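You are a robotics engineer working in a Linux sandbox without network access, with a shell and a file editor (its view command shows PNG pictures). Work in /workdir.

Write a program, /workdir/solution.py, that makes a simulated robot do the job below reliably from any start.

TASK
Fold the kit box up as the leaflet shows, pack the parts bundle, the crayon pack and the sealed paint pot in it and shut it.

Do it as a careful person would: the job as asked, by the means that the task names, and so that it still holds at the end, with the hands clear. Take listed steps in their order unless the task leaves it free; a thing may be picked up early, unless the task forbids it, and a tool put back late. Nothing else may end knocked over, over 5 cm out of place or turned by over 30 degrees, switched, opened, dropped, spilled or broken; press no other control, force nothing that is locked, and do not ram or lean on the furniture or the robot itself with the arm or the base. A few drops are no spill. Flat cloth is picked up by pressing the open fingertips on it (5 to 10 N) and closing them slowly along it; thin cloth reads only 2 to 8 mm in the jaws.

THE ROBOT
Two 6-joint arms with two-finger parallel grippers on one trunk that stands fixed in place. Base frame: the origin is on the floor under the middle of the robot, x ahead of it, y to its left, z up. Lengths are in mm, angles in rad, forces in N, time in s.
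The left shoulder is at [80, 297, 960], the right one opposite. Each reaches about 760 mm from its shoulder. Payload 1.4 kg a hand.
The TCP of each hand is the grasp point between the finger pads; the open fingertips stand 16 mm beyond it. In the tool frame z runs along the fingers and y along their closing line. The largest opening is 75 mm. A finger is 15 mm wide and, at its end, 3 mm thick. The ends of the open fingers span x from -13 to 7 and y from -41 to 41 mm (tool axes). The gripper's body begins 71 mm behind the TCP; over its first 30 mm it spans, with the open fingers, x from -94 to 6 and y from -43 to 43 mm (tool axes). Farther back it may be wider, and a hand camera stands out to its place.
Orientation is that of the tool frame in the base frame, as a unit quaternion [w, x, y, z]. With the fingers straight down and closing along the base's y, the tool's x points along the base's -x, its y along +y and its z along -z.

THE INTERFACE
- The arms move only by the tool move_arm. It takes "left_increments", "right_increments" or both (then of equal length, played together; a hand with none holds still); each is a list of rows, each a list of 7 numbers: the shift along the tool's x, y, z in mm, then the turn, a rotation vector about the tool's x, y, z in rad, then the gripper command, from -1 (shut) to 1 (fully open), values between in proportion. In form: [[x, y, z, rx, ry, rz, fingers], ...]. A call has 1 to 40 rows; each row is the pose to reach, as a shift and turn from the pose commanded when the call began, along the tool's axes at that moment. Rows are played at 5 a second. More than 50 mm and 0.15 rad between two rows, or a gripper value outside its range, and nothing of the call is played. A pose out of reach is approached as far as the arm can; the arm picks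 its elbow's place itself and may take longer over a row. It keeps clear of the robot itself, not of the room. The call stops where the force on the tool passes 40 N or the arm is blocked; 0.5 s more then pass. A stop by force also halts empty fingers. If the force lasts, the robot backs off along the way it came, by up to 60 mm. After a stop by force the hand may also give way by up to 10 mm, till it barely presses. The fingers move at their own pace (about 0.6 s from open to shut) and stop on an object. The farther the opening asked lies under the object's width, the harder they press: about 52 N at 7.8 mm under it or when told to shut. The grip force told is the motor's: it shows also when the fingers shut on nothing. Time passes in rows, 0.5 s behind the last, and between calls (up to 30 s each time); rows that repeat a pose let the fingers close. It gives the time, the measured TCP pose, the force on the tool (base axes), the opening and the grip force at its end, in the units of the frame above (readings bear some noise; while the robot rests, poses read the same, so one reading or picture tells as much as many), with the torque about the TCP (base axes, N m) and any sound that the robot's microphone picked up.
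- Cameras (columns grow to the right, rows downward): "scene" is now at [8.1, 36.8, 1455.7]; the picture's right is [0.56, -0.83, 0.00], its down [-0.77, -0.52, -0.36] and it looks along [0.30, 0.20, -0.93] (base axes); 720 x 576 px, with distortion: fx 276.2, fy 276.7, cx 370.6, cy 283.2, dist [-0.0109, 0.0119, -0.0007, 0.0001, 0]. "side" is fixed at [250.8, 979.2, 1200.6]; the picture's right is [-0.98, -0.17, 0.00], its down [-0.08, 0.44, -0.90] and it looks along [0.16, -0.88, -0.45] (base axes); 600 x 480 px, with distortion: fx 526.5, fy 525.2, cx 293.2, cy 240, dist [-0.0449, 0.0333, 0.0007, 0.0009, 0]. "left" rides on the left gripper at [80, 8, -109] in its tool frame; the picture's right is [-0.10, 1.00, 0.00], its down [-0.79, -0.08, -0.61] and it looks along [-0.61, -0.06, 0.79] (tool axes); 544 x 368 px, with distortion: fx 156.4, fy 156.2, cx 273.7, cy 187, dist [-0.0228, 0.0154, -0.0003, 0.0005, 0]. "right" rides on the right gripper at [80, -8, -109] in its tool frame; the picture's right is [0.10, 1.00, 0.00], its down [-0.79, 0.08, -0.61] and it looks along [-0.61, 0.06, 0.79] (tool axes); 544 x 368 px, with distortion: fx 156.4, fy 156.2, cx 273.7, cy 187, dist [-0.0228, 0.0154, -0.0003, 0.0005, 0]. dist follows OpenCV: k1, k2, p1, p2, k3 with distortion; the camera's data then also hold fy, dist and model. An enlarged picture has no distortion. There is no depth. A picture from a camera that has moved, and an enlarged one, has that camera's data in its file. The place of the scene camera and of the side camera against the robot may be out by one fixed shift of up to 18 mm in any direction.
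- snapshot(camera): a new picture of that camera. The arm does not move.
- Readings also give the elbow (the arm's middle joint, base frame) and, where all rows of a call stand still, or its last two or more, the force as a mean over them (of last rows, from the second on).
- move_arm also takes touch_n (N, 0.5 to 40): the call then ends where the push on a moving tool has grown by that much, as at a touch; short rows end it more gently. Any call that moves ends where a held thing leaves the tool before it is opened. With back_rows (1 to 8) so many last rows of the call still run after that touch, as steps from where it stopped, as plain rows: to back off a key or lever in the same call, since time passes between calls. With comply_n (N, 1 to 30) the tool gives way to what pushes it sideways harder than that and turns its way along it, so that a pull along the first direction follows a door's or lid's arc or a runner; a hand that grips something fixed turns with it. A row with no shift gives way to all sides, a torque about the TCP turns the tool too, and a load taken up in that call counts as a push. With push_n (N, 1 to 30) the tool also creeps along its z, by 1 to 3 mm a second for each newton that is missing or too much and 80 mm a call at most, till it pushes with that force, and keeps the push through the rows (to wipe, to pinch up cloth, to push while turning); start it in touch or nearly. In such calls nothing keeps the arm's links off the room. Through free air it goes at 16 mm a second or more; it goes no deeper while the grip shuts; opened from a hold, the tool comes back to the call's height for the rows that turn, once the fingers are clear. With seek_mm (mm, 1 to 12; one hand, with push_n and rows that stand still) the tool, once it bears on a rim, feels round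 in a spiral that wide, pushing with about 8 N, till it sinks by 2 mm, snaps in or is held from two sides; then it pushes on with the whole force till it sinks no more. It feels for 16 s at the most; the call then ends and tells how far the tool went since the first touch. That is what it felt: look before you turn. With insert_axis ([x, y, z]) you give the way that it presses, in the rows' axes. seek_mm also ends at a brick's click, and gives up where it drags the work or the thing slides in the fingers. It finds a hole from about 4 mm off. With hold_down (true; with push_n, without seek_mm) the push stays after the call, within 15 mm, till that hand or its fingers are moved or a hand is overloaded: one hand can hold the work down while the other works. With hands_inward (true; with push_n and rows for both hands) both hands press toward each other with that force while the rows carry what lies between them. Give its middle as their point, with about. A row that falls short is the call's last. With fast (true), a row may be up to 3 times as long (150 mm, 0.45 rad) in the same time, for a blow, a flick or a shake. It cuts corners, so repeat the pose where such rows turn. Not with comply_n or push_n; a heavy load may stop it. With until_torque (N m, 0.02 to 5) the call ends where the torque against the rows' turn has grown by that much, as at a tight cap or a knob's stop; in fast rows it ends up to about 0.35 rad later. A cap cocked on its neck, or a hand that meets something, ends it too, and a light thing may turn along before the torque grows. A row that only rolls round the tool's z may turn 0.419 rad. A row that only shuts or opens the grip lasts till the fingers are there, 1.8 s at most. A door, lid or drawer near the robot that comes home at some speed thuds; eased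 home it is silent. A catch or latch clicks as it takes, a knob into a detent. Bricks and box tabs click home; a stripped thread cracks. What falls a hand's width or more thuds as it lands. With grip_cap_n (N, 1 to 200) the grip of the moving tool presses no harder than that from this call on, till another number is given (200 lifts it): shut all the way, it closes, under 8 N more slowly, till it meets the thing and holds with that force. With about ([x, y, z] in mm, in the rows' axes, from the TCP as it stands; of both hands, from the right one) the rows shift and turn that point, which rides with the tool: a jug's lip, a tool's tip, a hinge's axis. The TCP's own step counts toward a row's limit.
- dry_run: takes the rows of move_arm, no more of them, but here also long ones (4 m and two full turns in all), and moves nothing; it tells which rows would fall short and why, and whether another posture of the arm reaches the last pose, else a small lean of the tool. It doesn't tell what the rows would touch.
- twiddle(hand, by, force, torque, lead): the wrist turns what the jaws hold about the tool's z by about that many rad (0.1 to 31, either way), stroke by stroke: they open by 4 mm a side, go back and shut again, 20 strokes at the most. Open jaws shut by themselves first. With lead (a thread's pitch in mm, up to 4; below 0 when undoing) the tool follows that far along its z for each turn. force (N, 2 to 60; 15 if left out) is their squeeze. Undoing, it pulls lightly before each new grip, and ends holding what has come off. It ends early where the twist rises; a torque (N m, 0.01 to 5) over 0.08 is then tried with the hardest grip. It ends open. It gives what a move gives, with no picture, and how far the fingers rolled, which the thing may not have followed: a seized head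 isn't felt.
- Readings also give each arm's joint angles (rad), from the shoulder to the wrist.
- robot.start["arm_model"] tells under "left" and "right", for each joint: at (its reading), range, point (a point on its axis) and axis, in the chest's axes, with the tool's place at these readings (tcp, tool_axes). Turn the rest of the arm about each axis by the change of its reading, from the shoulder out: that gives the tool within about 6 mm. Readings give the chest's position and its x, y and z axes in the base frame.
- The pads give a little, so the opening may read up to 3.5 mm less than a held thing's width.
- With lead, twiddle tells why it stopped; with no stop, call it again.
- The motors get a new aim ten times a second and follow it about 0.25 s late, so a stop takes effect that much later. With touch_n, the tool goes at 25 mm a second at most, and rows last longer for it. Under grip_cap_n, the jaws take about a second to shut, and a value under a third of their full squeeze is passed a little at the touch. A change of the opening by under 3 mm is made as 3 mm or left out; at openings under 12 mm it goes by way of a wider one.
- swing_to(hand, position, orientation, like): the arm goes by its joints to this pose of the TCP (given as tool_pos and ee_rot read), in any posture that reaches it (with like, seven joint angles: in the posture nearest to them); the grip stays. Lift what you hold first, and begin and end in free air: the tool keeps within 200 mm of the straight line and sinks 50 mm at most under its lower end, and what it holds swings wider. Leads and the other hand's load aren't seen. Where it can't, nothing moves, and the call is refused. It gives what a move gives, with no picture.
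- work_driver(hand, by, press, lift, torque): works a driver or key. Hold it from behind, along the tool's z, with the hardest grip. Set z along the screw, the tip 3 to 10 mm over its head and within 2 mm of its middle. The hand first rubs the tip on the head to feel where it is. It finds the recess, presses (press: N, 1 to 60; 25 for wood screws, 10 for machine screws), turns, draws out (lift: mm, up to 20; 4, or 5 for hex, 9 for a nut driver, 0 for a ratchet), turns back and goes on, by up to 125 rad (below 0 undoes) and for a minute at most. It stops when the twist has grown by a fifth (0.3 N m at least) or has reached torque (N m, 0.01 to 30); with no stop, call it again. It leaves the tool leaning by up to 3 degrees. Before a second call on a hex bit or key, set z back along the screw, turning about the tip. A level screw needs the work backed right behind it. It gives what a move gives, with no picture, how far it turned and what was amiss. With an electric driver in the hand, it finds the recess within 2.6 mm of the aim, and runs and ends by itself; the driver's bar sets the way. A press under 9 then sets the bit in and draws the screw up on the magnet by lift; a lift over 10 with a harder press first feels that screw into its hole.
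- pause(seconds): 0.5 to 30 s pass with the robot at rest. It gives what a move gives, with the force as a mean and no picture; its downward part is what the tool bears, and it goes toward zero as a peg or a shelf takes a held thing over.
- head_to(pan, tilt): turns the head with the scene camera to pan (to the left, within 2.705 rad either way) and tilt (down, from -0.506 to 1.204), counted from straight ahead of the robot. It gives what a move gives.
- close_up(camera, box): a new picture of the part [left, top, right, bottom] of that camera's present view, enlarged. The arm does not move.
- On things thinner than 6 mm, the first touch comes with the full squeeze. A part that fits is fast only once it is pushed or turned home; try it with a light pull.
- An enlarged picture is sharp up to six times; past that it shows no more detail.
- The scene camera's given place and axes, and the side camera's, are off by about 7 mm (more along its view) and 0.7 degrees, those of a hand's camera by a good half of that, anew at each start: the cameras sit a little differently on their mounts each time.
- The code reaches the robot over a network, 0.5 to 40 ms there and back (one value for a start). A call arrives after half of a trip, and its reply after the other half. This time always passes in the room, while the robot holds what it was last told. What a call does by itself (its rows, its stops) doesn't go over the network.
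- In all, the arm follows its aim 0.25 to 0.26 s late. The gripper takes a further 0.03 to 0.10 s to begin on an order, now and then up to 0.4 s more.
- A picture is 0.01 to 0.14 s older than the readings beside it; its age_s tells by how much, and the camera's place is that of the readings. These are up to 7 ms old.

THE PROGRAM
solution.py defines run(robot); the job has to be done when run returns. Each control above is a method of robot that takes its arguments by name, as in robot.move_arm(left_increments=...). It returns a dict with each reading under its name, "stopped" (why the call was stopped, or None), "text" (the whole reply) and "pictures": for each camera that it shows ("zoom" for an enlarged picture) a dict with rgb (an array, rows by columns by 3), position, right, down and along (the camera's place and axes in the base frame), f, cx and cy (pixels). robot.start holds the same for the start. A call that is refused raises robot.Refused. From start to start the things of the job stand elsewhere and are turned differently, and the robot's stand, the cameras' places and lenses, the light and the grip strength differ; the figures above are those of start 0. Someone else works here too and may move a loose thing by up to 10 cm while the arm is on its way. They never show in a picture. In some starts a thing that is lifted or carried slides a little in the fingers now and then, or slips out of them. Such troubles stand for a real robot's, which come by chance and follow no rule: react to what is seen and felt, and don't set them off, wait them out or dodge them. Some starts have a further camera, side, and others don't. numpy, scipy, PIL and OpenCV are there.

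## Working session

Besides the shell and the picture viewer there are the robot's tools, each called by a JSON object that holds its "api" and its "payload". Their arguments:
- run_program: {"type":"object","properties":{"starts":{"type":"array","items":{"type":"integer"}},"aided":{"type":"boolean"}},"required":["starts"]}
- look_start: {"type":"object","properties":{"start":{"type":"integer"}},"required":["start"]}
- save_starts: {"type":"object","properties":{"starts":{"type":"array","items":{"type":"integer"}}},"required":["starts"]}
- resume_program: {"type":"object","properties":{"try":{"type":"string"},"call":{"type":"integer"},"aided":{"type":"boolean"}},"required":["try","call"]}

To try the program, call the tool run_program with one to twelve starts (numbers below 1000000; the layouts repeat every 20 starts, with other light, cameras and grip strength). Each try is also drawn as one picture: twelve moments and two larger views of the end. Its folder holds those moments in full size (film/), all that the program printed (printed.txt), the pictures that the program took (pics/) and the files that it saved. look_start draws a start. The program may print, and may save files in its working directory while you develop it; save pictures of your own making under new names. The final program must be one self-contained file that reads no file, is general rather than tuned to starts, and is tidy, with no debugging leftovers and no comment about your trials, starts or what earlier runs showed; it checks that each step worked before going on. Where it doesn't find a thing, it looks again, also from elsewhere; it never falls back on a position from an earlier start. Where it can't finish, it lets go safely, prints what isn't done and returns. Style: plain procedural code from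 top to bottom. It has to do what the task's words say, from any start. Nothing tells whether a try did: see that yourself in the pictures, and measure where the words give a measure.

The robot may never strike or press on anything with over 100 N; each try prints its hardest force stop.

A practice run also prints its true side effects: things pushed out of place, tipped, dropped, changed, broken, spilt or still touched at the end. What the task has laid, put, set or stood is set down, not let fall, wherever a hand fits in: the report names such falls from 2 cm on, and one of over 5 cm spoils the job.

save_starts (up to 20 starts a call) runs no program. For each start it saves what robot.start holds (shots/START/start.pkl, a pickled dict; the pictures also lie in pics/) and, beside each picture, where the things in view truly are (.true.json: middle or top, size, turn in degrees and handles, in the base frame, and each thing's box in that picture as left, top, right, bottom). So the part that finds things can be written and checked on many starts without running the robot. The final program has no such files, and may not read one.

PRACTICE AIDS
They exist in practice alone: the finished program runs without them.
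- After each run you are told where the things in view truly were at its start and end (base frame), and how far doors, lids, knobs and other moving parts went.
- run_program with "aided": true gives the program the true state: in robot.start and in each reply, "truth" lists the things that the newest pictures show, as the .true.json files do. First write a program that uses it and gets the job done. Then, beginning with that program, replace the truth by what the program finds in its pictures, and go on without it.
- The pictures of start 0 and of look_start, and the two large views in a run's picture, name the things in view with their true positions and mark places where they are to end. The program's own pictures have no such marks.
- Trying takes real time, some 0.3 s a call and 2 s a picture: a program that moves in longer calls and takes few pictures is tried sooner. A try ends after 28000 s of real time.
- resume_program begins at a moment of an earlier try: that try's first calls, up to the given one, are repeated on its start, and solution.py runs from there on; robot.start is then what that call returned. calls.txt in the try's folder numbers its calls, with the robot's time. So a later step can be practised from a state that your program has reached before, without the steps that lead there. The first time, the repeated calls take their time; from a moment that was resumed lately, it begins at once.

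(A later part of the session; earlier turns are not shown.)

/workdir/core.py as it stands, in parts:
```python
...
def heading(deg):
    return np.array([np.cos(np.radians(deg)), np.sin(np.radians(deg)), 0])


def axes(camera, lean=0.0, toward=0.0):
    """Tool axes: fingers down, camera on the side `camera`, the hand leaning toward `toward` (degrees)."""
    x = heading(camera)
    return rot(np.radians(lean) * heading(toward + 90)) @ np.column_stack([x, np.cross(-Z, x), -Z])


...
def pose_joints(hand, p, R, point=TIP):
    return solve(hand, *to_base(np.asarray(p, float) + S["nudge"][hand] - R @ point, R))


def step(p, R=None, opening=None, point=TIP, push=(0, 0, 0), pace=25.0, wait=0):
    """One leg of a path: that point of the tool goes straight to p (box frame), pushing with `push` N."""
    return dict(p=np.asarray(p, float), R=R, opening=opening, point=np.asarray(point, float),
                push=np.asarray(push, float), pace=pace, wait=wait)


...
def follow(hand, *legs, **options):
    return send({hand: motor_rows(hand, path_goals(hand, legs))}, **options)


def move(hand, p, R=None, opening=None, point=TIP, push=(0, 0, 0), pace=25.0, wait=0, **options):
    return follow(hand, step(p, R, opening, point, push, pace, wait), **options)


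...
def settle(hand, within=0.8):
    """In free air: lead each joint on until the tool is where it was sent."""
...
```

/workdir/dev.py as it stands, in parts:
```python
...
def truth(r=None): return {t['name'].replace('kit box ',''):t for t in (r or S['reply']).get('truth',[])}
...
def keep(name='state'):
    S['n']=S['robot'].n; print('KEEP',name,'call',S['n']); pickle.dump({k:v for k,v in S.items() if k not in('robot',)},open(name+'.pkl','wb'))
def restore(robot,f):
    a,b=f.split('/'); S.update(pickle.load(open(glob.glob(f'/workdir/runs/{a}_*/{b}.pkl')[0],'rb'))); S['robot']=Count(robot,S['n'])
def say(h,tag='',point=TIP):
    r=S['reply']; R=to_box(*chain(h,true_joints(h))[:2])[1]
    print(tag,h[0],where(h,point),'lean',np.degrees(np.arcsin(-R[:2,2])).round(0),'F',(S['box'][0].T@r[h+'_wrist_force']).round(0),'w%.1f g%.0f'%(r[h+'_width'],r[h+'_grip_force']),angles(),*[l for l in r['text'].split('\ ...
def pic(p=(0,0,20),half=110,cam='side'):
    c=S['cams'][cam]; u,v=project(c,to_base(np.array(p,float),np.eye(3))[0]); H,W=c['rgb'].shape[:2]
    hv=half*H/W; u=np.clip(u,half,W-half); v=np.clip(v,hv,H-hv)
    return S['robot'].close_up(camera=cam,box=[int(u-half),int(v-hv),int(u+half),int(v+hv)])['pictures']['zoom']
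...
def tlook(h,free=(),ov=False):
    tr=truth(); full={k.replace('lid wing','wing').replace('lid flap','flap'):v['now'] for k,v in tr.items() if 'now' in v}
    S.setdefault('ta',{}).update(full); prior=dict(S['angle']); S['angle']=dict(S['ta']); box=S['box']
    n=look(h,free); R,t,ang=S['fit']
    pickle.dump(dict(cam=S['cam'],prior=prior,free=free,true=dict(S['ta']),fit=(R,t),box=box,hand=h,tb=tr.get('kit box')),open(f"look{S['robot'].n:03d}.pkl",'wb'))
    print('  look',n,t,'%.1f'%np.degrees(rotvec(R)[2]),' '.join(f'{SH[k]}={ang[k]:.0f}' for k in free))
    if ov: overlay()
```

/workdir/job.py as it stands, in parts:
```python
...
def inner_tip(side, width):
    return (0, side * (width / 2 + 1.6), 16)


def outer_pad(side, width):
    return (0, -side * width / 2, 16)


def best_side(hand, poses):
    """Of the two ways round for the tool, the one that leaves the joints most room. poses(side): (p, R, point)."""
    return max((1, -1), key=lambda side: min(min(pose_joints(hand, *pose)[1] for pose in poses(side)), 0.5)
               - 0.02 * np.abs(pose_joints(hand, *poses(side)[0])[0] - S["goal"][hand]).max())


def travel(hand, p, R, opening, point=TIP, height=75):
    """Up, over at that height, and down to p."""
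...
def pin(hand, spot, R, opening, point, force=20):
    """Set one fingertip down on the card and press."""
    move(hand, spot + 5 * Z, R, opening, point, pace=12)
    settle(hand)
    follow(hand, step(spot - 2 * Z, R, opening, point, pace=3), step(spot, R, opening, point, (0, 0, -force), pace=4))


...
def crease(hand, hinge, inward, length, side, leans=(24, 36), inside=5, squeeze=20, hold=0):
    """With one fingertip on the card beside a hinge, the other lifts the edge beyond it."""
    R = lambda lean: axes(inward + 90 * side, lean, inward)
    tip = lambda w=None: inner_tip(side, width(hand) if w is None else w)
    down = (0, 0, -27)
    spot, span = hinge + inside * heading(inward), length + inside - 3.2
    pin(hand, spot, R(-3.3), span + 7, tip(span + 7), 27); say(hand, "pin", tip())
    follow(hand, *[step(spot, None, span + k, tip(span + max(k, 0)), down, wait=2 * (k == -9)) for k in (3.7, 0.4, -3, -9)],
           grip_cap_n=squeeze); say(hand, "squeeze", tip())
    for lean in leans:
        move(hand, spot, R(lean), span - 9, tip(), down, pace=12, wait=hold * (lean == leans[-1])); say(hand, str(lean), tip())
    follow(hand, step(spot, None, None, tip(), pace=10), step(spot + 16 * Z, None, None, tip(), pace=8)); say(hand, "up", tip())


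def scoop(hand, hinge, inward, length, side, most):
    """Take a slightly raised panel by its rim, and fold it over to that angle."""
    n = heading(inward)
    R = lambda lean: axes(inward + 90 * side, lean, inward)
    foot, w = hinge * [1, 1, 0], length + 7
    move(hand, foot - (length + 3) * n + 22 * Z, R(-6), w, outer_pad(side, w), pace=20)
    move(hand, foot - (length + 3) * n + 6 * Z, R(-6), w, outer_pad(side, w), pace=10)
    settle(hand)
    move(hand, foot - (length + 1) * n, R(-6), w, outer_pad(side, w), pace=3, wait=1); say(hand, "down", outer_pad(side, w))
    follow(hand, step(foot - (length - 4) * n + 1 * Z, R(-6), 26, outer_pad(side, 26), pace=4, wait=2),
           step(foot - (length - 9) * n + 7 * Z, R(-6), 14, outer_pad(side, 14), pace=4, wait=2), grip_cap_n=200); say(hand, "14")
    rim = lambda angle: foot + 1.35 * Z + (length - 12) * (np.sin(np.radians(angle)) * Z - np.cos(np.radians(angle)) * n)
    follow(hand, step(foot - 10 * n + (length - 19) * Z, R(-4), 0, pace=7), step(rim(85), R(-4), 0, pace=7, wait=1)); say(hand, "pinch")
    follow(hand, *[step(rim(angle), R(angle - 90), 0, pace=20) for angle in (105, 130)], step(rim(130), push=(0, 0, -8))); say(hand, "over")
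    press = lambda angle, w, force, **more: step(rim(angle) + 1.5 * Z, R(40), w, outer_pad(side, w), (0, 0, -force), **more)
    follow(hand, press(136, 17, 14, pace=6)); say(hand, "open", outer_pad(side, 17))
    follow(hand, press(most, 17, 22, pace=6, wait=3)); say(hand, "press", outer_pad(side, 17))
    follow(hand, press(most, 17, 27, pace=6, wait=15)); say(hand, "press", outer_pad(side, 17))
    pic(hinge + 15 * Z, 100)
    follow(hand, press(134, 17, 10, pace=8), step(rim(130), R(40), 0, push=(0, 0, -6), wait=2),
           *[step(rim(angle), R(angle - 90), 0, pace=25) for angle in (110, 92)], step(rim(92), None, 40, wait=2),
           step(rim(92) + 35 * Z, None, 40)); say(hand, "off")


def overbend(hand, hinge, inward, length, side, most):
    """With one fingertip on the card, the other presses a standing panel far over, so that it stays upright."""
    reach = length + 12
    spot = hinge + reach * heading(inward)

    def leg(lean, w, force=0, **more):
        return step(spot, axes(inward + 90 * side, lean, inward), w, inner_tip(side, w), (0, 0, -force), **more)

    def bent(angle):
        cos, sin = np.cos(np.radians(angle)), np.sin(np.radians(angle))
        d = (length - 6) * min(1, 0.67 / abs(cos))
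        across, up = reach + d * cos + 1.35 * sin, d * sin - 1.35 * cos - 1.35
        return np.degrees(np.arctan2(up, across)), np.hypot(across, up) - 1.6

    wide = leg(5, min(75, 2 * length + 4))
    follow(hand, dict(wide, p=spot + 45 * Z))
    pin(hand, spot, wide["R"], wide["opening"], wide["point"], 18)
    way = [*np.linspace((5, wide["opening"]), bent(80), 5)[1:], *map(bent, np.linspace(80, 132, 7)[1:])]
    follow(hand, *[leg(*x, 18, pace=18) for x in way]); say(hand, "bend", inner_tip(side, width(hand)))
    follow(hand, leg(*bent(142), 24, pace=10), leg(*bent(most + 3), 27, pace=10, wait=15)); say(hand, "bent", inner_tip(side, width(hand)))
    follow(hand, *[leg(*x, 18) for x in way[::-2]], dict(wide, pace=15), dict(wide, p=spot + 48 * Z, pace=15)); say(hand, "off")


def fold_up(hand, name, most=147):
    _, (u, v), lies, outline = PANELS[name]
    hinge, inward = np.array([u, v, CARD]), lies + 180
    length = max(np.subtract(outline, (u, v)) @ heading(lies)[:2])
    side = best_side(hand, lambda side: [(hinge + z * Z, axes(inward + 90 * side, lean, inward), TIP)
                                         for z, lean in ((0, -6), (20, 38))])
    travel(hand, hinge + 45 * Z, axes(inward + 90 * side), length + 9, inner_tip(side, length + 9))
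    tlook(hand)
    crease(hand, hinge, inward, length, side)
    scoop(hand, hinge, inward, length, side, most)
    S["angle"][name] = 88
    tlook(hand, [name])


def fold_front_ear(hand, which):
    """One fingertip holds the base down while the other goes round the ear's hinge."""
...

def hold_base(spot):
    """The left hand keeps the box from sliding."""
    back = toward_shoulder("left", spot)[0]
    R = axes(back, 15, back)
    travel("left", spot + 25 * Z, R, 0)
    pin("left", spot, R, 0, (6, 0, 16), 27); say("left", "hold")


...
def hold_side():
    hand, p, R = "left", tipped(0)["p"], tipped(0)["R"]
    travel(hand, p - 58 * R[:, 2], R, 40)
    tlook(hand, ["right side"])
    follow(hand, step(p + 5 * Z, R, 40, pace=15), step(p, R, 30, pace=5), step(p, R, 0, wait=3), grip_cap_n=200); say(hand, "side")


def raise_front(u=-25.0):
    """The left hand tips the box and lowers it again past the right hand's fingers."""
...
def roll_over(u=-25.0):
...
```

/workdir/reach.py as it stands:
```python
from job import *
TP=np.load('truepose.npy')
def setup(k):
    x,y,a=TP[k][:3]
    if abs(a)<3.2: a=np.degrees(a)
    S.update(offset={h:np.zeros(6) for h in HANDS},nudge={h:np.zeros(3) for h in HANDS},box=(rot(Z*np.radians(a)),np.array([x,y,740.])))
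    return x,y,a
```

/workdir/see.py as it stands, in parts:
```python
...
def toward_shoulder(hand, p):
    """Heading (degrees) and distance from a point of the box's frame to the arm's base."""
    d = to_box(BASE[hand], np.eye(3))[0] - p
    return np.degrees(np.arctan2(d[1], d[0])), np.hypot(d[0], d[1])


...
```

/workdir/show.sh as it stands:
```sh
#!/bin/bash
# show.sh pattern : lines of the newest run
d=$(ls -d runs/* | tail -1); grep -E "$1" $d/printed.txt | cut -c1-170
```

{"api": "resume_program", "payload": {"try": "049_start18", "call": 131, "aided": true}}

```text
start 18: the program ran to its end; ended at 229 s after 30 calls; force stops 0; side effects: kit box front is still touched; kit box inner is still touched; kit box right side is still touched; picture: runs/058_start18/film.png
truly, at the start (base frame, mm): kit box middle [376.0, 122.0, 741.0], turned 35.0 degrees; parts bundle middle [658.0, -39.0, 755.0], turned -37.0 degrees; kit box inside top [375.0, 123.0, 743.0], turned 35.0 degrees; crayon pack middle [610.0, -103.0, 755.0], turned -37.0 degrees; sealed paint pot middle [563.0, -168.0, 759.0], turned -37.0 degrees; kit box left side middle [284.0, 57.0, 741.0], turned to 0.0 degrees (shut 90.0, open 0.0); kit box left front ear middle [342.0, -25.0, 741.0], turned to 0.0 degrees (shut 90.0, open 0.0); kit box back wall middle [319.0, 204.0, 741.0], turned to -0.0 degrees (shut 90.0, open 0.0); kit box left back ear middle [227.0, 139.0, 741.0], turned to 0.0 degrees (shut 90.0, open 0.0); kit box front wall middle [434.0, 40.0, 741.0], turned to -0.0 degrees (shut 90.0, open 0.0); kit box wall top middle [446.0, 22.0, 741.0], turned to 0.0 degrees (shut 90.0, open 0.0); kit box right side middle [468.0, 187.0, 741.0], turned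 to 0.0 degrees (shut 90.0, open 0.0); kit box inner wall middle [459.0, 4.0, 741.0], turned to 0.0 degrees (shut 90.0, open 0.0); kit box lid middle [264.0, 282.0, 741.0], turned to 0.0 degrees (shut 90.0, open 0.0); kit box right back ear middle [411.0, 268.0, 741.0], turned to 0.0 degrees (shut 90.0, open 0.0); kit box left lid wing middle [178.0, 225.0, 741.0], turned to 0.0 degrees (shut 90.0, open 0.0)
truly, at the end (base frame, mm): kit box middle [386.0, 118.0, 742.0], turned 34.0 degrees; parts bundle middle [658.0, -39.0, 755.0], turned -37.0 degrees; kit box inside top [385.0, 120.0, 743.0], turned 34.0 degrees; crayon pack middle [610.0, -103.0, 755.0], turned -37.0 degrees; sealed paint pot middle [563.0, -168.0, 759.0], turned -37.0 degrees; kit box inner wall middle [427.0, 56.0, 764.0], turned to 123.1 degrees (shut 90.0, open 0.0); kit box front wall middle [431.0, 51.0, 760.0], turned to 90.8 degrees (shut 90.0, open 0.0); kit box wall top middle [429.0, 54.0, 780.0], turned to 55.8 degrees (shut 90.0, open 0.0); kit box right back ear middle [408.0, 253.0, 760.0], turned to -0.7 degrees (shut 90.0, open 0.0); kit box left front ear middle [369.0, 13.0, 761.0], turned to 89.9 degrees (shut 90.0, open 0.0); kit box right side middle [463.0, 170.0, 760.0], turned to 92.1 degrees (shut 90.0, open 0.0); kit box right front ear middle [488.0, 93.0, 759.0], turned to 89.9 degrees (shut 90.0, open 0.0); kit box back wall middle [330.0, 202.0, 742.0], turned to -0.0 degrees (shut 90.0, open 0.0); kit box left side middle [306.0, 66.0, 760.0], turned to 86.3 degrees (shut 90.0, open 0.0); kit box right lid wing middle [362.0, 340.0, 754.0], turned to 0.8 degrees (shut 90.0, open 0.0); kit box lid middle [277.0, 280.0, 753.0], turned to 8.9 degrees (shut 90.0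, open 0.0)
truly, parts that move: kit box left side turns from 90 (shut) to 0 (open) degrees: 0 at the start, 0 to 136.4 on the way, 86.3 at the end; kit box left front ear turns from 90 (shut) to 0 (open) degrees: 0 at the start, -4.5 to 129.3 on the way, 89.9 at the end; kit box back wall turns from 90 (shut) to 0 (open) degrees: -0 at the start, -0.6 to 3.5 on the way, -0 at the end; kit box left back ear turns from 90 (shut) to 0 (open) degrees: 0 at the start, -4.5 to 0.2 on the way, -0.6 at the end; kit box front wall turns from 90 (shut) to 0 (open) degrees: -0 at the start, -0 to 91.9 on the way, 90.8 at the end; kit box wall top turns from 90 (shut) to 0 (open) degrees: 0 at the start, 0 to 55.8 on the way, 55.8 at the end; kit box right side turns from 90 (shut) to 0 (open) degrees: 0 at the start, 0 to 131.9 on the way, 92.1 at the end; kit box inner wall turns from 90 (shut) to 0 (open) degrees: 0 at the start, 0 to 123.7 on the way, 123.1 at the end
5 34 t2
over [ 3. -0.  4.] r [-27.5 -71.8  63.1] lean [-9. -0.] F [-13.  -7.   2.] w39.5 g0 LFE=94 RFE=107 WT=13 IW=9 box 385,118,742 33 t1
over [ 3. -0.  4.] r [-28.  -71.9  63.6] lean [-9. -0.] F [-6. -4.  0.] w39.5 g0 
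over [3. 6. 1.] r [-28.5 -70.6  62.5] lean [-8.  0.] F [-12.  -6.   3.] w39.5 g0  box 385,119,742 33 t0
over [4. 4. 2.] r [-28.7 -68.4  61. ] lean [-8.  1.] F [-9. -7.  2.] w39.5 g0 RFE=111 WT=15 IW=11
top [ 2. -5.  2.] r [-27.  -59.7  51.4] lean [-7.  1.] F [-12.  -6.   7.] w39.5 g0 LFE=101 WT=41 IW=15 box 385,119,741 33 t0
top [ 3. -4.  2.] r [-28.  -60.6  50.9] lean [-7. -0.] F [-13.  -5.   6.] w39.9 g0 
top [ 3. -5.  2.] r [-27.8 -60.   51.1] lean [-6. -1.] F [-9. -3.  7.] w39.9 g0 
top [ 2. -3. -3.] r [-27.5 -61.7  47.9] lean [-6. -1.] F [-4. -1. 12.] w39.9 g0 WT=43 IW=20
top [ 1. -3. -2.] r [-26.4 -62.4  47.4] lean [-5. -2.] F [ 1.  1. 13.] w39.9 g0 RFE=109 IW=25
top [ 2. -3.  2.] r [-26.9 -61.5  43.5] lean [-5. -3.] F [ 2.  1. 13.] w39.9 g1 WT=39 IW=40
top [ 2. -3.  1.] r [-27.3 -61.6  37.6] lean [-5. -3.] F [-5.  0. 16.] w40.3 g0 LFE=99 RFE=105 WT=34 IW=60
top [ 2. -3.  2.] r [-26.9 -62.4  37.4] lean [-5. -3.] F [-5.  1. 14.] w40.3 g1 LS=76 RFE=98 WT=36
top [ 2. -2.  2.] r [-26.8 -63.1  36.6] lean [-4. -4.] F [-8.  1. 14.] w40.3 g1 RFE=95 IW=64
KEEP over call 147
out [1. 6. 1.] r [-26.2 -62.4  36.7] lean [-4. -3.] F [-14.  -1.   9.] w37.2 g1 LS=78 LFE=97 RFE=90 IW=67
out [2. 5. 1.] r [-26.7 -60.9  36.5] lean [-4. -1.] F [-7. -1.  9.] w37.2 g0 WT=38
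die [ 1.  7. -7.] r [-25.9 -61.7  35.2] lean [-4.  1.] F [-10.  -2.  10.] w34.2 g0 IW=70
die [ 1.  5. -6.] r [-26.  -59.9  33.5] lean [-3.  1.] F [-11.  -3.  12.] w34.2 g0 LFE=95 IW=76
die [-4. -2. -8.] r [-20.5 -54.8  25.8] lean [-5.  1.] F [-0. -1. 13.] w27.4 g2 LS=80 IW=88 box 386,119,741 34 t0
die [-5. -0. -5.] r [-19.9 -56.8  22.5] lean [-6.  1.] F [ 3. -0. 10.] w25.8 g8 LFE=93 WT=36 IW=98
   ! stopped in row 2 (right hand): the held thing left the tool; the commanded pose is now the measured one []
die [-6.  1. -7.] r [-18.7 -59.9  18.4] lean [-7.  2.] F [-7. -3. 10.] w22.4 g4 LS=83 IW=108 LID=9 box 385,119,742 34 t0
die [-8.  0. -3.] r [-17.1 -59.5  13.8] lean [-8.  2.] F [ 5. -0. 12.] w22.8 g6 WT=38 IW=111 box 386,119,742 34 t0
KEEP die call 158
closed r [-17.3 -80.2   8.9] lean [-12.   0.] F [2. 1. 3.] w11.4 g12 LS=86 LFE=90 WT=49 IW=124 box 386,119,741 34 t0
squeeze r [-18.1 -81.1   8. ] lean [-12.   0.] F [-2.  0.  3.] w8.4 g45 WT=56 box 386,118,742 34 t0
KEEP state call 161
```

```bash
cd /workdir
python3 - <<'EOF'
s=open('job.py').read()
old=s[s.index('    follow(hand, *[step(rim(angle), R(angle - 90), 0, pace=20) for angle in (105, 130)]'):s.index('def overbend')]
new='''    lean = S.get("lean", 46)
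    follow(hand, *[step(rim(angle), R(angle - 90), 0, pace=20) for angle in (105, 120, 90 + lean)], step(rim(90 + lean), push=3 * n - 9 * Z)); say(hand, "over")
    gap = CARD + 12 * np.tan(np.radians(most + 3 - 90 - lean))
    press = lambda force, **more: step(rim(most) + 1.5 * Z, R(lean), gap, outer_pad(side, gap), force * (0.3 * n - Z), **more)
    follow(hand, press(16, pace=6, wait=1)); say(hand, "open", outer_pad(side, gap))
    follow(hand, press(24, pace=6, wait=15)); say(hand, "press", outer_pad(side, gap))
    pic(hinge + 15 * Z, 100)
    follow(hand, press(8, pace=12), step(rim(130), R(40), 0, wait=1),
           *[step(rim(angle), R(angle - 90), 0, pace=25) for angle in (110, 92)], step(rim(92), None, 40, wait=2),
           step(rim(92) + 35 * Z, None, 40)); say(hand, "off")


'''
s=s.replace(old,new).replace('most=147','most=150')
open('job.py','w').write(s)
EOF
cat > solution.py <<'EOF'
import sys; sys.path.insert(0,'/workdir')
from job import *
def run(robot):
    restore(robot,'022/cal')
    fold_up('left','left side')
    fold_up('left','right side')
    keep('sides')
EOF
cat > t2.py <<'EOF'
from reach import *
from job import *
for k in range(20):
    setup(k); out=[]
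    for name in ('left side','right side'):
        _,(u,v),lies,_=PANELS[name]; inward=lies+180; n=heading(inward); best=0
        for side in (1,-1):
            if pose_joints('left',np.array([u,v,0])-40*n,axes(inward+90*side,-6,inward))[1]<0.03: continue
            for lean in range(30,70,2):
                a=np.radians(lean); p=np.array([u,v,1.35])+25*(np.sin(a)*n+np.cos(a)*Z)
                if pose_joints('left',p,axes(inward+90*side,lean,inward))[1]<0.05: break
                best=max(best,lean)
        out.append(best)
    print(k,out,end='; ')
EOF
python3 t2.py
```

```text
0 [54, 68]; 1 [62, 68]; 2 [68, 64]; 3 [68, 68]; 4 [58, 68]; 5 [66, 68]; 6 [60, 68]; 7 [50, 0]; 8 [58, 68]; 9 [68, 68]; 10 [46, 68]; 11 [64, 68]; 12 [52, 66]; 13 [68, 68]; 14 [68, 68]; 15 [44, 0]; 16 [62, 68]; 17 [56, 68]; 18 [56, 68]; 19 [50, 68]; 
```

{"api": "resume_program", "payload": {"try": "022_start18", "call": 24, "aided": true}}

```text
start 18: the program ran to its end; ended at 128 s after 53 calls; force stops 0; side effects: none; picture: runs/059_start18/film.png
truly, at the start (base frame, mm): kit box middle [376.0, 122.0, 741.0], turned 35.0 degrees; parts bundle middle [658.0, -39.0, 755.0], turned -37.0 degrees; kit box inside top [375.0, 123.0, 743.0], turned 35.0 degrees; crayon pack middle [610.0, -103.0, 755.0], turned -37.0 degrees; sealed paint pot middle [563.0, -168.0, 759.0], turned -37.0 degrees; kit box left side middle [284.0, 57.0, 741.0], turned to 0.0 degrees (shut 90.0, open 0.0); kit box left front ear middle [342.0, -25.0, 741.0], turned to 0.0 degrees (shut 90.0, open 0.0); kit box back wall middle [319.0, 204.0, 741.0], turned to -0.0 degrees (shut 90.0, open 0.0); kit box left back ear middle [227.0, 139.0, 741.0], turned to 0.0 degrees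 (shut 90.0, open 0.0); kit box front wall middle [434.0, 40.0, 741.0], turned to -0.0 degrees (shut 90.0, open 0.0); kit box wall top middle [446.0, 22.0, 741.0], turned to 0.0 degrees (shut 90.0, open 0.0); kit box right side middle [468.0, 187.0, 741.0], turned to 0.0 degrees (shut 90.0, open 0.0); kit box inner wall middle [459.0, 4.0, 741.0], turned to 0.0 degrees (shut 90.0, open 0.0); kit box lid middle [264.0, 282.0, 741.0], turned to 0.0 degrees (shut 90.0, open 0.0); kit box right back ear middle [411.0, 268.0, 741.0], turned to 0.0 degrees (shut 90.0, open 0.0); kit box left lid wing middle [178.0, 225.0, 741.0], turned to 0.0 degrees (shut 90.0, open 0.0)
truly, at the end (base frame, mm): kit box middle [383.0, 119.0, 742.0], turned 36.0 degrees; parts bundle middle [658.0, -39.0, 755.0], turned -37.0 degrees; kit box inside top [382.0, 120.0, 743.0], turned 36.0 degrees; crayon pack middle [610.0, -103.0, 755.0], turned -37.0 degrees; sealed paint pot middle [563.0, -168.0, 759.0], turned -37.0 degrees; kit box right side middle [461.0, 175.0, 760.0], turned to 84.7 degrees (shut 90.0, open 0.0); kit box right back ear middle [406.0, 258.0, 759.0], turned to -10.7 degrees (shut 90.0, open 0.0); kit box right front ear middle [523.0, 96.0, 759.0], turned to -10.5 degrees (shut 90.0, open 0.0); kit box back wall middle [325.0, 200.0, 742.0], turned to -0.0 degrees (shut 90.0, open 0.0); kit box front wall middle [442.0, 38.0, 742.0], turned to 0.3 degrees (shut 90.0, open 0.0); kit box wall top middle [455.0, 20.0, 742.0], turned to -0.0 degrees (shut 90.0, open 0.0); kit box inner wall middle [468.0, 3.0, 742.0], turned to -0.0 degrees (shut 90.0, open 0.0); kit box left side middle [306.0, 63.0, 760.0], turned to 83.5 degrees (shut 90.0, open 0.0); kit box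 right lid wing middle [351.0, 340.0, 742.0], turned to 0.1 degrees (shut 90.0, open 0.0); box leaflet middle [617.0, 320.0, 873.0], turned -56.0 degrees; kit box left back ear middle [245.0, 141.0, 759.0], turned to -8.7 degrees (shut 90.0, open 0.0)
truly, parts that move: kit box left side turns from 90 (shut) to 0 (open) degrees: 0 at the start, 0 to 147 on the way, 83.5 at the end; kit box left front ear turns from 90 (shut) to 0 (open) degrees: 0 at the start, -24.1 to 0 on the way, -8.4 at the end; kit box back wall turns from 90 (shut) to 0 (open) degrees: -0 at the start, -0.9 to 0.2 on the way, -0 at the end; kit box left back ear turns from 90 (shut) to 0 (open) degrees: 0 at the start, -24.4 to 0.2 on the way, -8.7 at the end; kit box front wall turns from 90 (shut) to 0 (open) degrees: -0 at the start, -0 to 0.7 on the way, 0.3 at the end; kit box wall top turns from 90 (shut) to 0 (open) degrees: 0 at the start, 0 to 0 on the way, -0 at the end; kit box right side turns from 90 (shut) to 0 (open) degrees: 0 at the start, 0 to 148.7 on the way, 84.7 at the end; kit box inner wall turns from 90 (shut) to 0 (open) degrees: 0 at the start, 0 to 0 on the way, -0 at the end
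  look 103 [-0.6 -2.2  0.6] -0.2 
pin l [-91.8  -2.2   2.7] lean [-3.  1.] F [ 1.  2. 23.] w46.0 g0  box 376,122,741 35 t0
squeeze l [-91.6  -1.8   2.7] lean [-3.  1.] F [-2.  3. 22.] w39.1 g18  box 375,121,741 35 t0
24 l [-91.7   0.3   0.3] lean [24. -0.] F [-4.  5. 27.] w36.1 g12 LS=29
36 l [-93.7   0.2   0.1] lean [36. -0.] F [-4.  2. 26.] w32.3 g12 LS=40
up l [-89.6  -4.3  23.2] lean [37.  1.] F [ 0. -1. -3.] w30.4 g0 LS=15 box 376,121,741 35 t0
down l [-132.5    1.2    2.3] lean [-6.  0.] F [-1.  1.  5.] w44.5 g0 
14 l [-113.1   -0.8   13.4] lean [-7. -0.] F [-0. -0. -1.] w16.0 g14 LS=31 box 379,124,741 35 t0
pinch l [-92.8  -0.7  31.2] lean [-5.  0.] F [-1.  3. -1.] w1.9 g58 LS=83 box 379,122,742 35 t0
over l [-71.1  -0.1  18.6] lean [45.  0.] F [-7.  5. 11.] w1.9 g58 LS=135 box 379,121,741 35 t0
open l [-69.4   0.5  15.1] lean [45. -0.] F [-8.  4. 17.] w6.8 g7 LS=140 LFE=-6 LBE=-6
press l [-66.2   0.2  11.5] lean [44. -0.] F [-7.  3. 20.] w7.2 g8 LS=147 LFE=-24 LBE=-24
off l [-94.    0.3  62.2] lean [2. 0.] F [ 0.  3. -3.] w39.9 g0 LS=84 LFE=-8 LBE=-9 box 377,122,742 35 t0
  look 96 [ 2.6 -1.9  0.4] 0.7 LS=78
  look 96 [ 1.1  3.7 -0.9] 0.1 
pin l [88.5  0.3 -1.4] lean [3. 0.] F [-2.  0. 22.] w46.0 g0  box 377,122,741 35 t0
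squeeze l [87.9 -1.1 -1.3] lean [3. 1.] F [ 0. -1. 22.] w39.1 g16  box 378,123,741 35 t0
24 l [88.5 -1.4 -0.1] lean [-22.   1.] F [ 3. -0. 21.] w34.2 g9 RS=27
36 l [87.   0.4 -1.8] lean [-34.   1.] F [ 2.  1. 25.] w33.4 g22 RS=39
up l [93.3  1.2 23.1] lean [-37.  -1.] F [ 2.  0. -3.] w29.6 g0 RS=15 box 378,122,741 35 t0
down l [131.3  -0.   -0. ] lean [6. 0.] F [-2.  3.  1.] w44.8 g0 
14 l [116.7  -1.5  14.5] lean [6. 0.] F [-0. -2. -2.] w14.8 g7 RS=28 box 377,120,743 35 t1
pinch l [95.3 -0.5 32.4] lean [4. 1.] F [ 3. -4.  0.] w1.9 g58 RS=84 box 378,121,742 36 t1
over l [73.5 -5.8 20.5] lean [-46.   1.] F [ 1.  1. 11.] w1.9 g58 RS=136 RFE=-2 RBE=-2 box 387,120,741 36 t0
open l [71.5 -7.  16.8] lean [-46.   2.] F [ 4.  1. 19.] w7.2 g8 RS=141 RFE=-7 RBE=-7
press l [67.9 -6.1 12. ] lean [-45.   2.] F [ 5. -0. 22.] w7.2 g8 RS=149 RFE=-28 RBE=-28
off l [93.4  0.2 62.8] lean [-2.  0.] F [-1. -1. -2.] w39.9 g0 RS=85 RFE=-10 RBE=-11 box 383,119,742 36 t0
  look 77 [ 5.5 -5.   0.7] 0.8 RS=86
KEEP sides call 77
```

```bash
cd /workdir && sed -i 's/press(24, pace=6, wait=15)/press(25, pace=6, wait=34)/' job.py && python3 - <<'EOF'
s=open('/workdir/job.py').read()
s=s.replace('''    pic(hinge + 15 * Z, 100)\n''','')
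s=s.replace('''    for lean in leans:
        move(hand, spot, R(lean), span - 9, tip(), down, pace=12, wait=hold * (lean == leans[-1])); say(hand, str(lean), tip())''','''    for lean in leans:
        move(hand, spot, R(lean), span - 9, tip(), down, pace=12, wait=hold * (lean == leans[-1]))
    say(hand, str(lean), tip())''')
s=s.replace('''; say(hand, "pin", tip())''','').replace('''; say(hand, "squeeze", tip())''','').replace('''; say(hand, "down", outer_pad(side, w))''','').replace('''; say(hand, "14")''','')
open('/workdir/job.py','w').write(s)
EOF
cat > solution.py <<'EOF'
import sys; sys.path.insert(0,'/workdir')
from job import *
def run(robot):
    restore(robot,'022/cal')
    fold_up('left','left side'); fold_up('left','right side'); keep('sides')
    if min(truth()[k+' side']['now'] for k in HANDS)<80: return
    fold_front_ear('left','left'); fold_front_ear('left','right'); keep('ears')
    hold_side(); raise_front()
    if truth()['front wall']['now']>40: roll_over()
    keep()
EOF
```

```text
(no output)
```

{"api": "resume_program", "payload": {"try": "022_start18", "call": 24, "aided": true}}

```text
start 18: the program ran to its end; ended at 198 s after 94 calls; force stops 0; side effects: kit box inner is still touched; kit box left dust is still touched; kit box right side is still touched; picture: runs/060_start18/film.png
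truly, at the start (base frame, mm): kit box middle [376.0, 122.0, 741.0], turned 35.0 degrees; parts bundle middle [658.0, -39.0, 755.0], turned -37.0 degrees; kit box inside top [375.0, 123.0, 743.0], turned 35.0 degrees; crayon pack middle [610.0, -103.0, 755.0], turned -37.0 degrees; sealed paint pot middle [563.0, -168.0, 759.0], turned -37.0 degrees; kit box left side middle [284.0, 57.0, 741.0], turned to 0.0 degrees (shut 90.0, open 0.0); kit box left front ear middle [342.0, -25.0, 741.0], turned to 0.0 degrees (shut 90.0, open 0.0); kit box back wall middle [319.0, 204.0, 741.0], turned to -0.0 degrees (shut 90.0, open 0.0); kit box left back ear middle [227.0, 139.0, 741.0], turned to 0.0 degrees (shut 90.0, open 0.0); kit box front wall middle [434.0, 40.0, 741.0], turned to -0.0 degrees (shut 90.0, open 0.0); kit box wall top middle [446.0, 22.0, 741.0], turned to 0.0 degrees (shut 90.0, open 0.0); kit box right side middle [468.0, 187.0, 741.0], turned to 0.0 degrees (shut 90.0, open 0.0); kit box inner wall middle [459.0, 4.0, 741.0], turned to 0.0 degrees (shut 90.0, open 0.0); kit box lid middle [264.0, 282.0, 741.0], turned to 0.0 degrees (shut 90.0, open 0.0); kit box right back ear middle [411.0, 268.0, 741.0], turned to 0.0 degrees (shut 90.0, open 0.0); kit box left lid wing middle [178.0, 225.0, 741.0], turned to 0.0 degrees (shut 90.0, open 0.0)
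truly, at the end (base frame, mm): kit box middle [372.0, 132.0, 767.0], turned 33.0 degrees; parts bundle middle [658.0, -39.0, 755.0], turned -37.0 degrees; kit box inside top [371.0, 134.0, 769.0], turned 33.0 degrees; crayon pack middle [610.0, -103.0, 755.0], turned -37.0 degrees; sealed paint pot middle [563.0, -168.0, 759.0], turned -37.0 degrees; kit box inner wall middle [442.0, 39.0, 801.0], turned to 10.0 degrees (shut 90.0, open 0.0); kit box wall top middle [439.0, 35.0, 780.0], turned to 76.1 degrees (shut 90.0, open 0.0); kit box right back ear middle [407.0, 272.0, 758.0], turned to -23.4 degrees (shut 90.0, open 0.0); kit box front wall middle [428.0, 49.0, 774.0], turned to 8.4 degrees (shut 90.0, open 0.0); kit box right side middle [454.0, 186.0, 764.0], turned to 84.0 degrees (shut 90.0, open 0.0); kit box left front ear middle [363.0, 16.0, 807.0], turned to 49.0 degrees (shut 90.0, open 0.0); kit box back wall middle [317.0, 216.0, 765.0], turned to 2.9 degrees (shut 90.0, open 0.0); kit box right front ear middle [495.0, 98.0, 772.0], turned to 38.9 degrees (shut 90.0, open 0.0); kit box right lid wing middle [349.0, 353.0, 745.0], turned to 2.9 degrees (shut 90.0, open 0.0); kit box left side middle [297.0, 84.0, 807.0], turned to 85.6 degrees (shut 90.0, open 0.0); kit box lid middle [266.0, 296.0, 767.0], turned to 0.6 degrees (shut 90.0, open 0.0)
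truly, parts that move: kit box left side turns from 90 (shut) to 0 (open) degrees: 0 at the start, 0 to 150.1 on the way, 85.6 at the end; kit box left front ear turns from 90 (shut) to 0 (open) degrees: 0 at the start, -34.4 to 87.2 on the way, 49 at the end; kit box back wall turns from 90 (shut) to 0 (open) degrees: -0 at the start, -0.3 to 14.3 on the way, 2.9 at the end; kit box left back ear turns from 90 (shut) to 0 (open) degrees: 0 at the start, -35 to 0.1 on the way, -13.8 at the end; kit box front wall turns from 90 (shut) to 0 (open) degrees: -0 at the start, -0 to 8.6 on the way, 8.4 at the end; kit box wall top turns from 90 (shut) to 0 (open) degrees: 0 at the start, 0 to 76.1 on the way, 76.1 at the end; kit box right side turns from 90 (shut) to 0 (open) degrees: 0 at the start, 0 to 158.5 on the way, 84 at the end; kit box inner wall turns from 90 (shut) to 0 (open) degrees: 0 at the start, 0 to 13.2 on the way, 10 at the end
=-2 box 385,124,741 35 t0
open l [71.7 -6.3 18.3] lean [-46.   1.] F [ 4.  4. 20.] w7.2 g8 RS=141 RFE=-8 RBE=-8 box 385,124,741 36 t0
press l [65.7 -5.5  9.9] lean [-45.   2.] F [ 5. -0. 21.] w7.2 g8 RS=158 RFE=-62 RBE=-62 box 385,124,741 35 t0
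off l [93.7  0.4 63.7] lean [-2.  0.] F [ 1. -2. -2.] w39.9 g0 RS=91 RFE=-31 RBE=-31 box 384,124,742 35 t0
  look 76 [ 6.1 -3.   0.5] -1.1 RS=88
KEEP sides call 75
  look 75 [ 1.2 -3.3  0.1] 0.2 LS=80
pin l [-42.3 -65.8   2.1] lean [7. 1.] F [ 2. -3. 13.] w71.8 g0  box 384,124,741 35 t0
sweep l [-40.9 -66.2   2.3] lean [6. 3.] F [-1. -3. 14.] w65.7 g0 LFE=15
sweep l [-42.3 -68.7   2.1] lean [5. 5.] F [ 0. -8. 13.] w39.5 g0 LS=93 LFE=49 box 384,126,741 35 t0
sweep l [-44.8 -75.9   2.3] lean [8. 2.] F [-1. -1. 15.] w35.7 g3 LS=86 LFE=87 box 390,131,741 31 t0
off l [-57.5 -79.2  56.5] lean [5. 5.] F [ 0. -1. -2.] w39.1 g0 LFE=49 box 390,132,742 31 t0
  look 71 [14.1  3.5  0.1] -3.0 LS=74 LFE=50
  look 95 [-3.   2.2  0.5] -0.5 RS=89
pin l [ 41.  -67.1   0.8] lean [-7.  1.] F [ 1. -3. 13.] w72.2 g0  box 390,132,741 31 t0
sweep l [ 38.2 -69.1   1.6] lean [-5.  5.] F [ 1. -3. 13.] w65.0 g0 RFE=11
sweep l [ 41.  -72.8   2.1] lean [-5.  6.] F [ 2. -6. 12.] w39.9 g0 RS=94 RFE=37 box 387,133,741 31 t0
sweep l [ 47.6 -76.7   0.9] lean [-9.  2.] F [-1.  2. 14.] w35.7 g1 RS=92 RFE=64 box 381,126,741 37 t0
off l [ 55.8 -80.3  55.6] lean [-5.  5.] F [ 1. -1. -3.] w39.5 g0 RFE=35 box 375,128,742 37 t0
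  look 89 [-17.8   2.    0.2] 5.9 RS=79 RFE=40
KEEP ears call 102
  look 89 [ 0.   4.3 -0.8] 0.5 RS=93
side l [95.9 53.7 10.1] lean [17. 22.] F [2. 0. 2.] w1.9 g58 RS=71 RBE=-22 box 377,128,742 38 t0
tipped l [97.7 71.  44.5] lean [16. 51.] F [ 4. -2. -1.] w1.9 g58 BW=14 LID=13 box 366,144,806 38 t31
beside r [ -20.2 -124.3  111. ] lean [-11. -10.] F [11. -1.  2.] w0.0 g42  box 366,144,806 37 t31
KEEP tipped call 112
lower r [ -22.9 -118.4  111.1] lean [-11. -10.] F [ 9. -2.  1.] w0.0 g42 RS=82 FW=8 WT=4 IW=3 BW=12 LID=10 box 369,146,806 32 t26
lower r [ -24.9 -121.8   96. ] lean [-10.  -9.] F [-13.  -4.  -1.] w0.0 g42 RS=84 WT=14 IW=12 BW=9 LID=8 box 370,142,797 31 t21
lower r [ -22.8 -116.9   77.9] lean [-11.  -6.] F [ 9. -5.  0.] w0.0 g43 WT=47 BW=6 LID=5 box 372,137,783 31 t16
lower r [ -23.9 -108.9   57.6] lean [-10.  -3.] F [-0. -4.  1.] w0.0 g42 RFE=39 WT=76 IW=10 BW=3 LID=1 box 372,132,768 33 t12
down l [96.6 52.9 11.4] lean [18. 22.] F [-2.  6. 11.] w2.3 g58 RW=3 box 372,132,767 33 t13
KEEP raised call 118
KEEP state call 118
```

```bash
cd /workdir && ./show.sh '^(press|off|sweep|side|lower|down|upright|over|KEEP)' | head -40
```

```text
over l [-70.1  -0.5  18.7] lean [45. -0.] F [-1. -3. 10.] w1.9 g58 LS=136 box 380,121,741 35 t0
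press l [-65.   -0.4  10.5] lean [44. -1.] F [-6. -0. 20.] w7.2 g8 LS=150 LFE=-34 LBE=-35
off l [-93.7  -1.2  62.8] lean [2. 0.] F [ 1.  1. -3.] w39.9 g0 LS=88 LFE=-14 LBE=-14 box 377,121,742 35 t0
over l [73.3 -5.1 22.1] lean [-46.   1.] F [ 1. -4. 13.] w1.9 g58 RS=137 RFE=-2 RBE=-2 box 385,124,741 35 t0
press l [65.7 -5.5  9.9] lean [-45.   2.] F [ 5. -0. 21.] w7.2 g8 RS=158 RFE=-62 RBE=-62 box 385,124,741 35 t0
off l [93.7  0.4 63.7] lean [-2.  0.] F [ 1. -2. -2.] w39.9 g0 RS=91 RFE=-31 RBE=-31 box 384,124,742 35 t0
KEEP sides call 75
sweep l [-40.9 -66.2   2.3] lean [6. 3.] F [-1. -3. 14.] w65.7 g0 LFE=15
sweep l [-42.3 -68.7   2.1] lean [5. 5.] F [ 0. -8. 13.] w39.5 g0 LS=93 LFE=49 box 384,126,741 35 t0
sweep l [-44.8 -75.9   2.3] lean [8. 2.] F [-1. -1. 15.] w35.7 g3 LS=86 LFE=87 box 390,131,741 31 t0
off l [-57.5 -79.2  56.5] lean [5. 5.] F [ 0. -1. -2.] w39.1 g0 LFE=49 box 390,132,742 31 t0
sweep l [ 38.2 -69.1   1.6] lean [-5.  5.] F [ 1. -3. 13.] w65.0 g0 RFE=11
sweep l [ 41.  -72.8   2.1] lean [-5.  6.] F [ 2. -6. 12.] w39.9 g0 RS=94 RFE=37 box 387,133,741 31 t0
sweep l [ 47.6 -76.7   0.9] lean [-9.  2.] F [-1.  2. 14.] w35.7 g1 RS=92 RFE=64 box 381,126,741 37 t0
off l [ 55.8 -80.3  55.6] lean [-5.  5.] F [ 1. -1. -3.] w39.5 g0 RFE=35 box 375,128,742 37 t0
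KEEP ears call 102
side l [95.9 53.7 10.1] lean [17. 22.] F [2. 0. 2.] w1.9 g58 RS=71 RBE=-22 box 377,128,742 38 t0
KEEP tipped call 112
lower r [ -22.9 -118.4  111.1] lean [-11. -10.] F [ 9. -2.  1.] w0.0 g42 RS=82 FW=8 WT=4 IW=3 BW=12 LID=10 box 369,146,806 32 t26
lower r [ -24.9 -121.8   96. ] lean [-10.  -9.] F [-13.  -4.  -1.] w0.0 g42 RS=84 WT=14 IW=12 BW=9 LID=8 box 370,142,797 31 t21
lower r [ -22.8 -116.9   77.9] lean [-11.  -6.] F [ 9. -5.  0.] w0.0 g43 WT=47 BW=6 LID=5 box 372,137,783 31 t16
lower r [ -23.9 -108.9   57.6] lean [-10.  -3.] F [-0. -4.  1.] w0.0 g42 RFE=39 WT=76 IW=10 BW=3 LID=1 box 372,132,768 33 t12
down l [96.6 52.9 11.4] lean [18. 22.] F [-2.  6. 11.] w2.3 g58 RW=3 box 372,132,767 33 t13
KEEP raised call 118
KEEP state call 118
```

```bash
cd /workdir
cat reach.py; cat > t2.py <<'EOF'
from reach import *
from job import *
for k in range(20):
    setup(k); out=[]
    for name in ('left side','right side'):
        _,(u,v),lies,_=PANELS[name]; inward=lies+180; n=heading(inward); res=[]
        for side in (1,-1):
          for tilt in (-35,-20,0,20,35):
           for vv in (0,30):
            best=0
            for lean in range(-4,70,2):
                a=np.radians(lean); p=np.array([u,vv,1.35])+22*(np.sin(a)*n+np.cos(a)*Z)
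                if pose_joints('left',p,axes(inward+90*side,lean,inward)@rot(np.radians(tilt)*Y))[1]<0.06: break
                best=max(best,lean)
            res.append((best,-abs(tilt),-vv,side,tilt))
        b=max(res); out.append((b[0],'side',b[3],'tilt',b[4],'v',-b[2]))
    print(k,np.round(toward_shoulder('left',np.zeros(3))),out)
EOF
python3 t2.py
```

```text
from job import *
TP=np.load('truepose.npy')
def setup(k):
    x,y,a=TP[k][:3]
    if abs(a)<3.2: a=np.degrees(a)
    S.update(offset={h:np.zeros(6) for h in HANDS},nudge={h:np.zeros(3) for h in HANDS},box=(rot(Z*np.radians(a)),np.array([x,y,740.])))
    return x,y,a
0 [149. 303.] [(68, 'side', -1, 'tilt', 35, 'v', 0), (68, 'side', -1, 'tilt', 0, 'v', 0)]
1 [121. 310.] [(68, 'side', 1, 'tilt', -20, 'v', 0), (68, 'side', -1, 'tilt', 0, 'v', 0)]
2 [ 82. 403.] [(68, 'side', 1, 'tilt', 0, 'v', 0), (68, 'side', -1, 'tilt', 0, 'v', 30)]
3 [ 89. 299.] [(68, 'side', 1, 'tilt', 0, 'v', 0), (68, 'side', -1, 'tilt', 0, 'v', 0)]
4 [102. 406.] [(68, 'side', 1, 'tilt', -20, 'v', 0), (68, 'side', -1, 'tilt', 0, 'v', 0)]
5 [123. 282.] [(68, 'side', 1, 'tilt', 0, 'v', 30), (68, 'side', -1, 'tilt', 0, 'v', 0)]
6 [110. 363.] [(68, 'side', 1, 'tilt', -20, 'v', 0), (68, 'side', -1, 'tilt', 0, 'v', 0)]
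7 [114. 403.] [(68, 'side', 1, 'tilt', -20, 'v', 0), (68, 'side', -1, 'tilt', 0, 'v', 0)]
8 [114. 359.] [(68, 'side', 1, 'tilt', -20, 'v', 0), (68, 'side', -1, 'tilt', 0, 'v', 0)]
9 [108. 310.] [(68, 'side', 1, 'tilt', 0, 'v', 0), (68, 'side', -1, 'tilt', 0, 'v', 0)]
10 [156. 345.] [(62, 'side', -1, 'tilt', 35, 'v', 0), (68, 'side', -1, 'tilt', 0, 'v', 0)]
11 [123. 290.] [(68, 'side', 1, 'tilt', -20, 'v', 0), (68, 'side', -1, 'tilt', 0, 'v', 0)]
12 [155. 311.] [(68, 'side', -1, 'tilt', 35, 'v', 0), (68, 'side', -1, 'tilt', 20, 'v', 0)]
13 [ 91. 290.] [(68, 'side', 1, 'tilt', 0, 'v', 0), (68, 'side', -1, 'tilt', 0, 'v', 0)]
14 [103. 321.] [(68, 'side', 1, 'tilt', 0, 'v', 0), (68, 'side', -1, 'tilt', 0, 'v', 0)]
15 [132. 381.] [(68, 'side', 1, 'tilt', -35, 'v', 0), (68, 'side', -1, 'tilt', 0, 'v', 0)]
16 [116. 325.] [(68, 'side', 1, 'tilt', -20, 'v', 0), (68, 'side', -1, 'tilt', 0, 'v', 0)]
17 [115. 371.] [(68, 'side', 1, 'tilt', -20, 'v', 0), (68, 'side', -1, 'tilt', 0, 'v', 0)]
18 [116. 363.] [(68, 'side', 1, 'tilt', -20, 'v', 0), (68, 'side', -1, 'tilt', 0, 'v', 0)]
19 [126. 367.] [(68, 'side', 1, 'tilt', -35, 'v', 0), (68, 'side', -1, 'tilt', 0, 'v', 0)]
```

```bash
cd /workdir && python3 - <<'EOF'
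s=open('job.py').read()
old=s[s.index('    lean = S.get("lean", 46)'):s.index('def hold_base')]
new='''    follow(hand, *[step(rim(angle), R(angle - 90), 0, pace=20) for angle in (105, most)], step(rim(most), wait=4)); say(hand, "over")
    follow(hand, *[step(rim(angle), R(angle - 90), 0, pace=25) for angle in (105, 80)], step(rim(80), None, 44, wait=2),
           step(rim(80) + 32 * Z, None, 44)); say(hand, "off")


def overbend(hand, hinge, inward, length, side, most, lean=46, depth=16):
    """Pinch a standing panel, lay it far over and hold it there, so that it springs back only to upright."""
    n = heading(inward)
    R = lambda lean: axes(inward + 90 * side, lean, inward)
    rim = lambda angle, r=length - depth: hinge - 1.35 * Z + r * (np.sin(np.radians(angle)) * Z - np.cos(np.radians(angle)) * n)
    follow(hand, step(rim(76, length + 14), R(-12), 40), step(rim(76), R(-12), 40, pace=8))
    settle(hand)
    move(hand, rim(78), R(-12), 0, wait=3, grip_cap_n=200); say(hand, "regrip")
    follow(hand, *[step(rim(angle), R(angle - 90), 0, pace=20) for angle in (95, 110, 125, 90 + lean)], step(rim(90 + lean), push=3 * n - 9 * Z)); say(hand, "over")
    gap = CARD + depth * np.tan(np.radians(most - 90 - lean))
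    press = lambda force, **more: step(rim(most) + 1.5 * Z, R(lean), gap, outer_pad(side, gap), force * (0.3 * n - Z), **more)
    follow(hand, press(18, pace=6, wait=1), press(27, pace=6, wait=30)); say(hand, "press", outer_pad(side, gap))
    follow(hand, press(8, pace=12), step(rim(130), R(40), 0, wait=1),
           *[step(rim(angle), R(angle - 90), 0, pace=25) for angle in (110, 92)], step(rim(92), None, 40, wait=2),
           step(rim(92) + 38 * Z, None, 40)); say(hand, "off")


def fold_up(hand, name, most=150):
    _, (u, v), lies, outline = PANELS[name]
    hinge, inward = np.array([u, v, CARD]), lies + 180
    length = max(np.subtract(outline, (u, v)) @ heading(lies)[:2])
    side = best_side(hand, lambda side: [(hinge + z * Z, axes(inward + 90 * side, lean, inward), TIP)
                                         for z, lean in ((0, -6), (20, 46))])
    travel(hand, hinge + 45 * Z, axes(inward + 90 * side), length + 9, inner_tip(side, length + 9))
    tlook(hand)
    crease(hand, hinge, inward, length, side)
    scoop(hand, hinge, inward, length, side, 130)
    S["angle"][name] = 68
    tlook(hand, [name])
    overbend(hand, hinge, inward, length, side, most)
    S["angle"][name] = 88
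    tlook(hand, [name])


def fold_front_ear(hand, which):
    """One fingertip holds the card down while the other goes round the ear's hinge."""
    m = 1 if which == "left" else -1
    corner, pivot = np.array([-94 * m, -78.1, CARD]), np.array([55, -12])
    spot = corner + [pivot[0] * m, pivot[1], 0]
    poses = []
    for edge in ((-21, -6), (-15, -14), (-8, -22), (-1, -27), (6, -30), (12, -30), (18, -28), (23, -24), (26, -18), (27, -12), (26, -6), (23, 4), (20, 10)):
        d = pivot - edge
        w = np.sqrt(d @ d - 36)
        way = 90 + m * (np.degrees(np.arctan2(d[1], d[0]) + np.arctan2(6, w)) - 90)
        poses.append((axes(way + 90 * m, 5, way), w - 1.6, inner_tip(m, w - 1.6)))
    travel(hand, spot + 50 * Z, *poses[0])
    tlook(hand, [which + " side"])
    pin(hand, spot, *poses[0], 16); say(hand, "pin", poses[0][2])
    for k in (1, 4, 7, 10):
        follow(hand, *[step(spot, *pose, (0, 0, -16), pace=15) for pose in poses[k:k + 3]], grip_cap_n=200); say(hand, "sweep", poses[k + 2][2])
    follow(hand, step(spot, *poses[-1], (0, 0, -16), wait=20), *[step(spot, *pose, (0, 0, -16), pace=25) for pose in poses[11:7:-1]],
           step(spot, *poses[8], pace=15), step(spot + 50 * Z, *poses[8], pace=15)); say(hand, "off")
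    S["angle"][which + " front ear"] = 80
    tlook(hand, [which + " side", which + " front ear"])


'''
s=s.replace(old,new)
open('job.py','w').write(s)
EOF
cat > solution.py <<'EOF'
import sys; sys.path.insert(0,'/workdir')
from job import *
def run(robot):
    restore(robot,'022/cal')
    fold_up('left','left side'); fold_up('left','right side'); keep('sides')
    if min(truth()[k+' side']['now'] for k in HANDS)<80: return
    fold_front_ear('left','left'); fold_front_ear('left','right'); keep('ears')
    if truth()['right front ear']['now']<65: return
    hold_side(); raise_front()
    if truth()['front wall']['now']>40: roll_over()
    keep()
EOF
```

```text
(no output)
```

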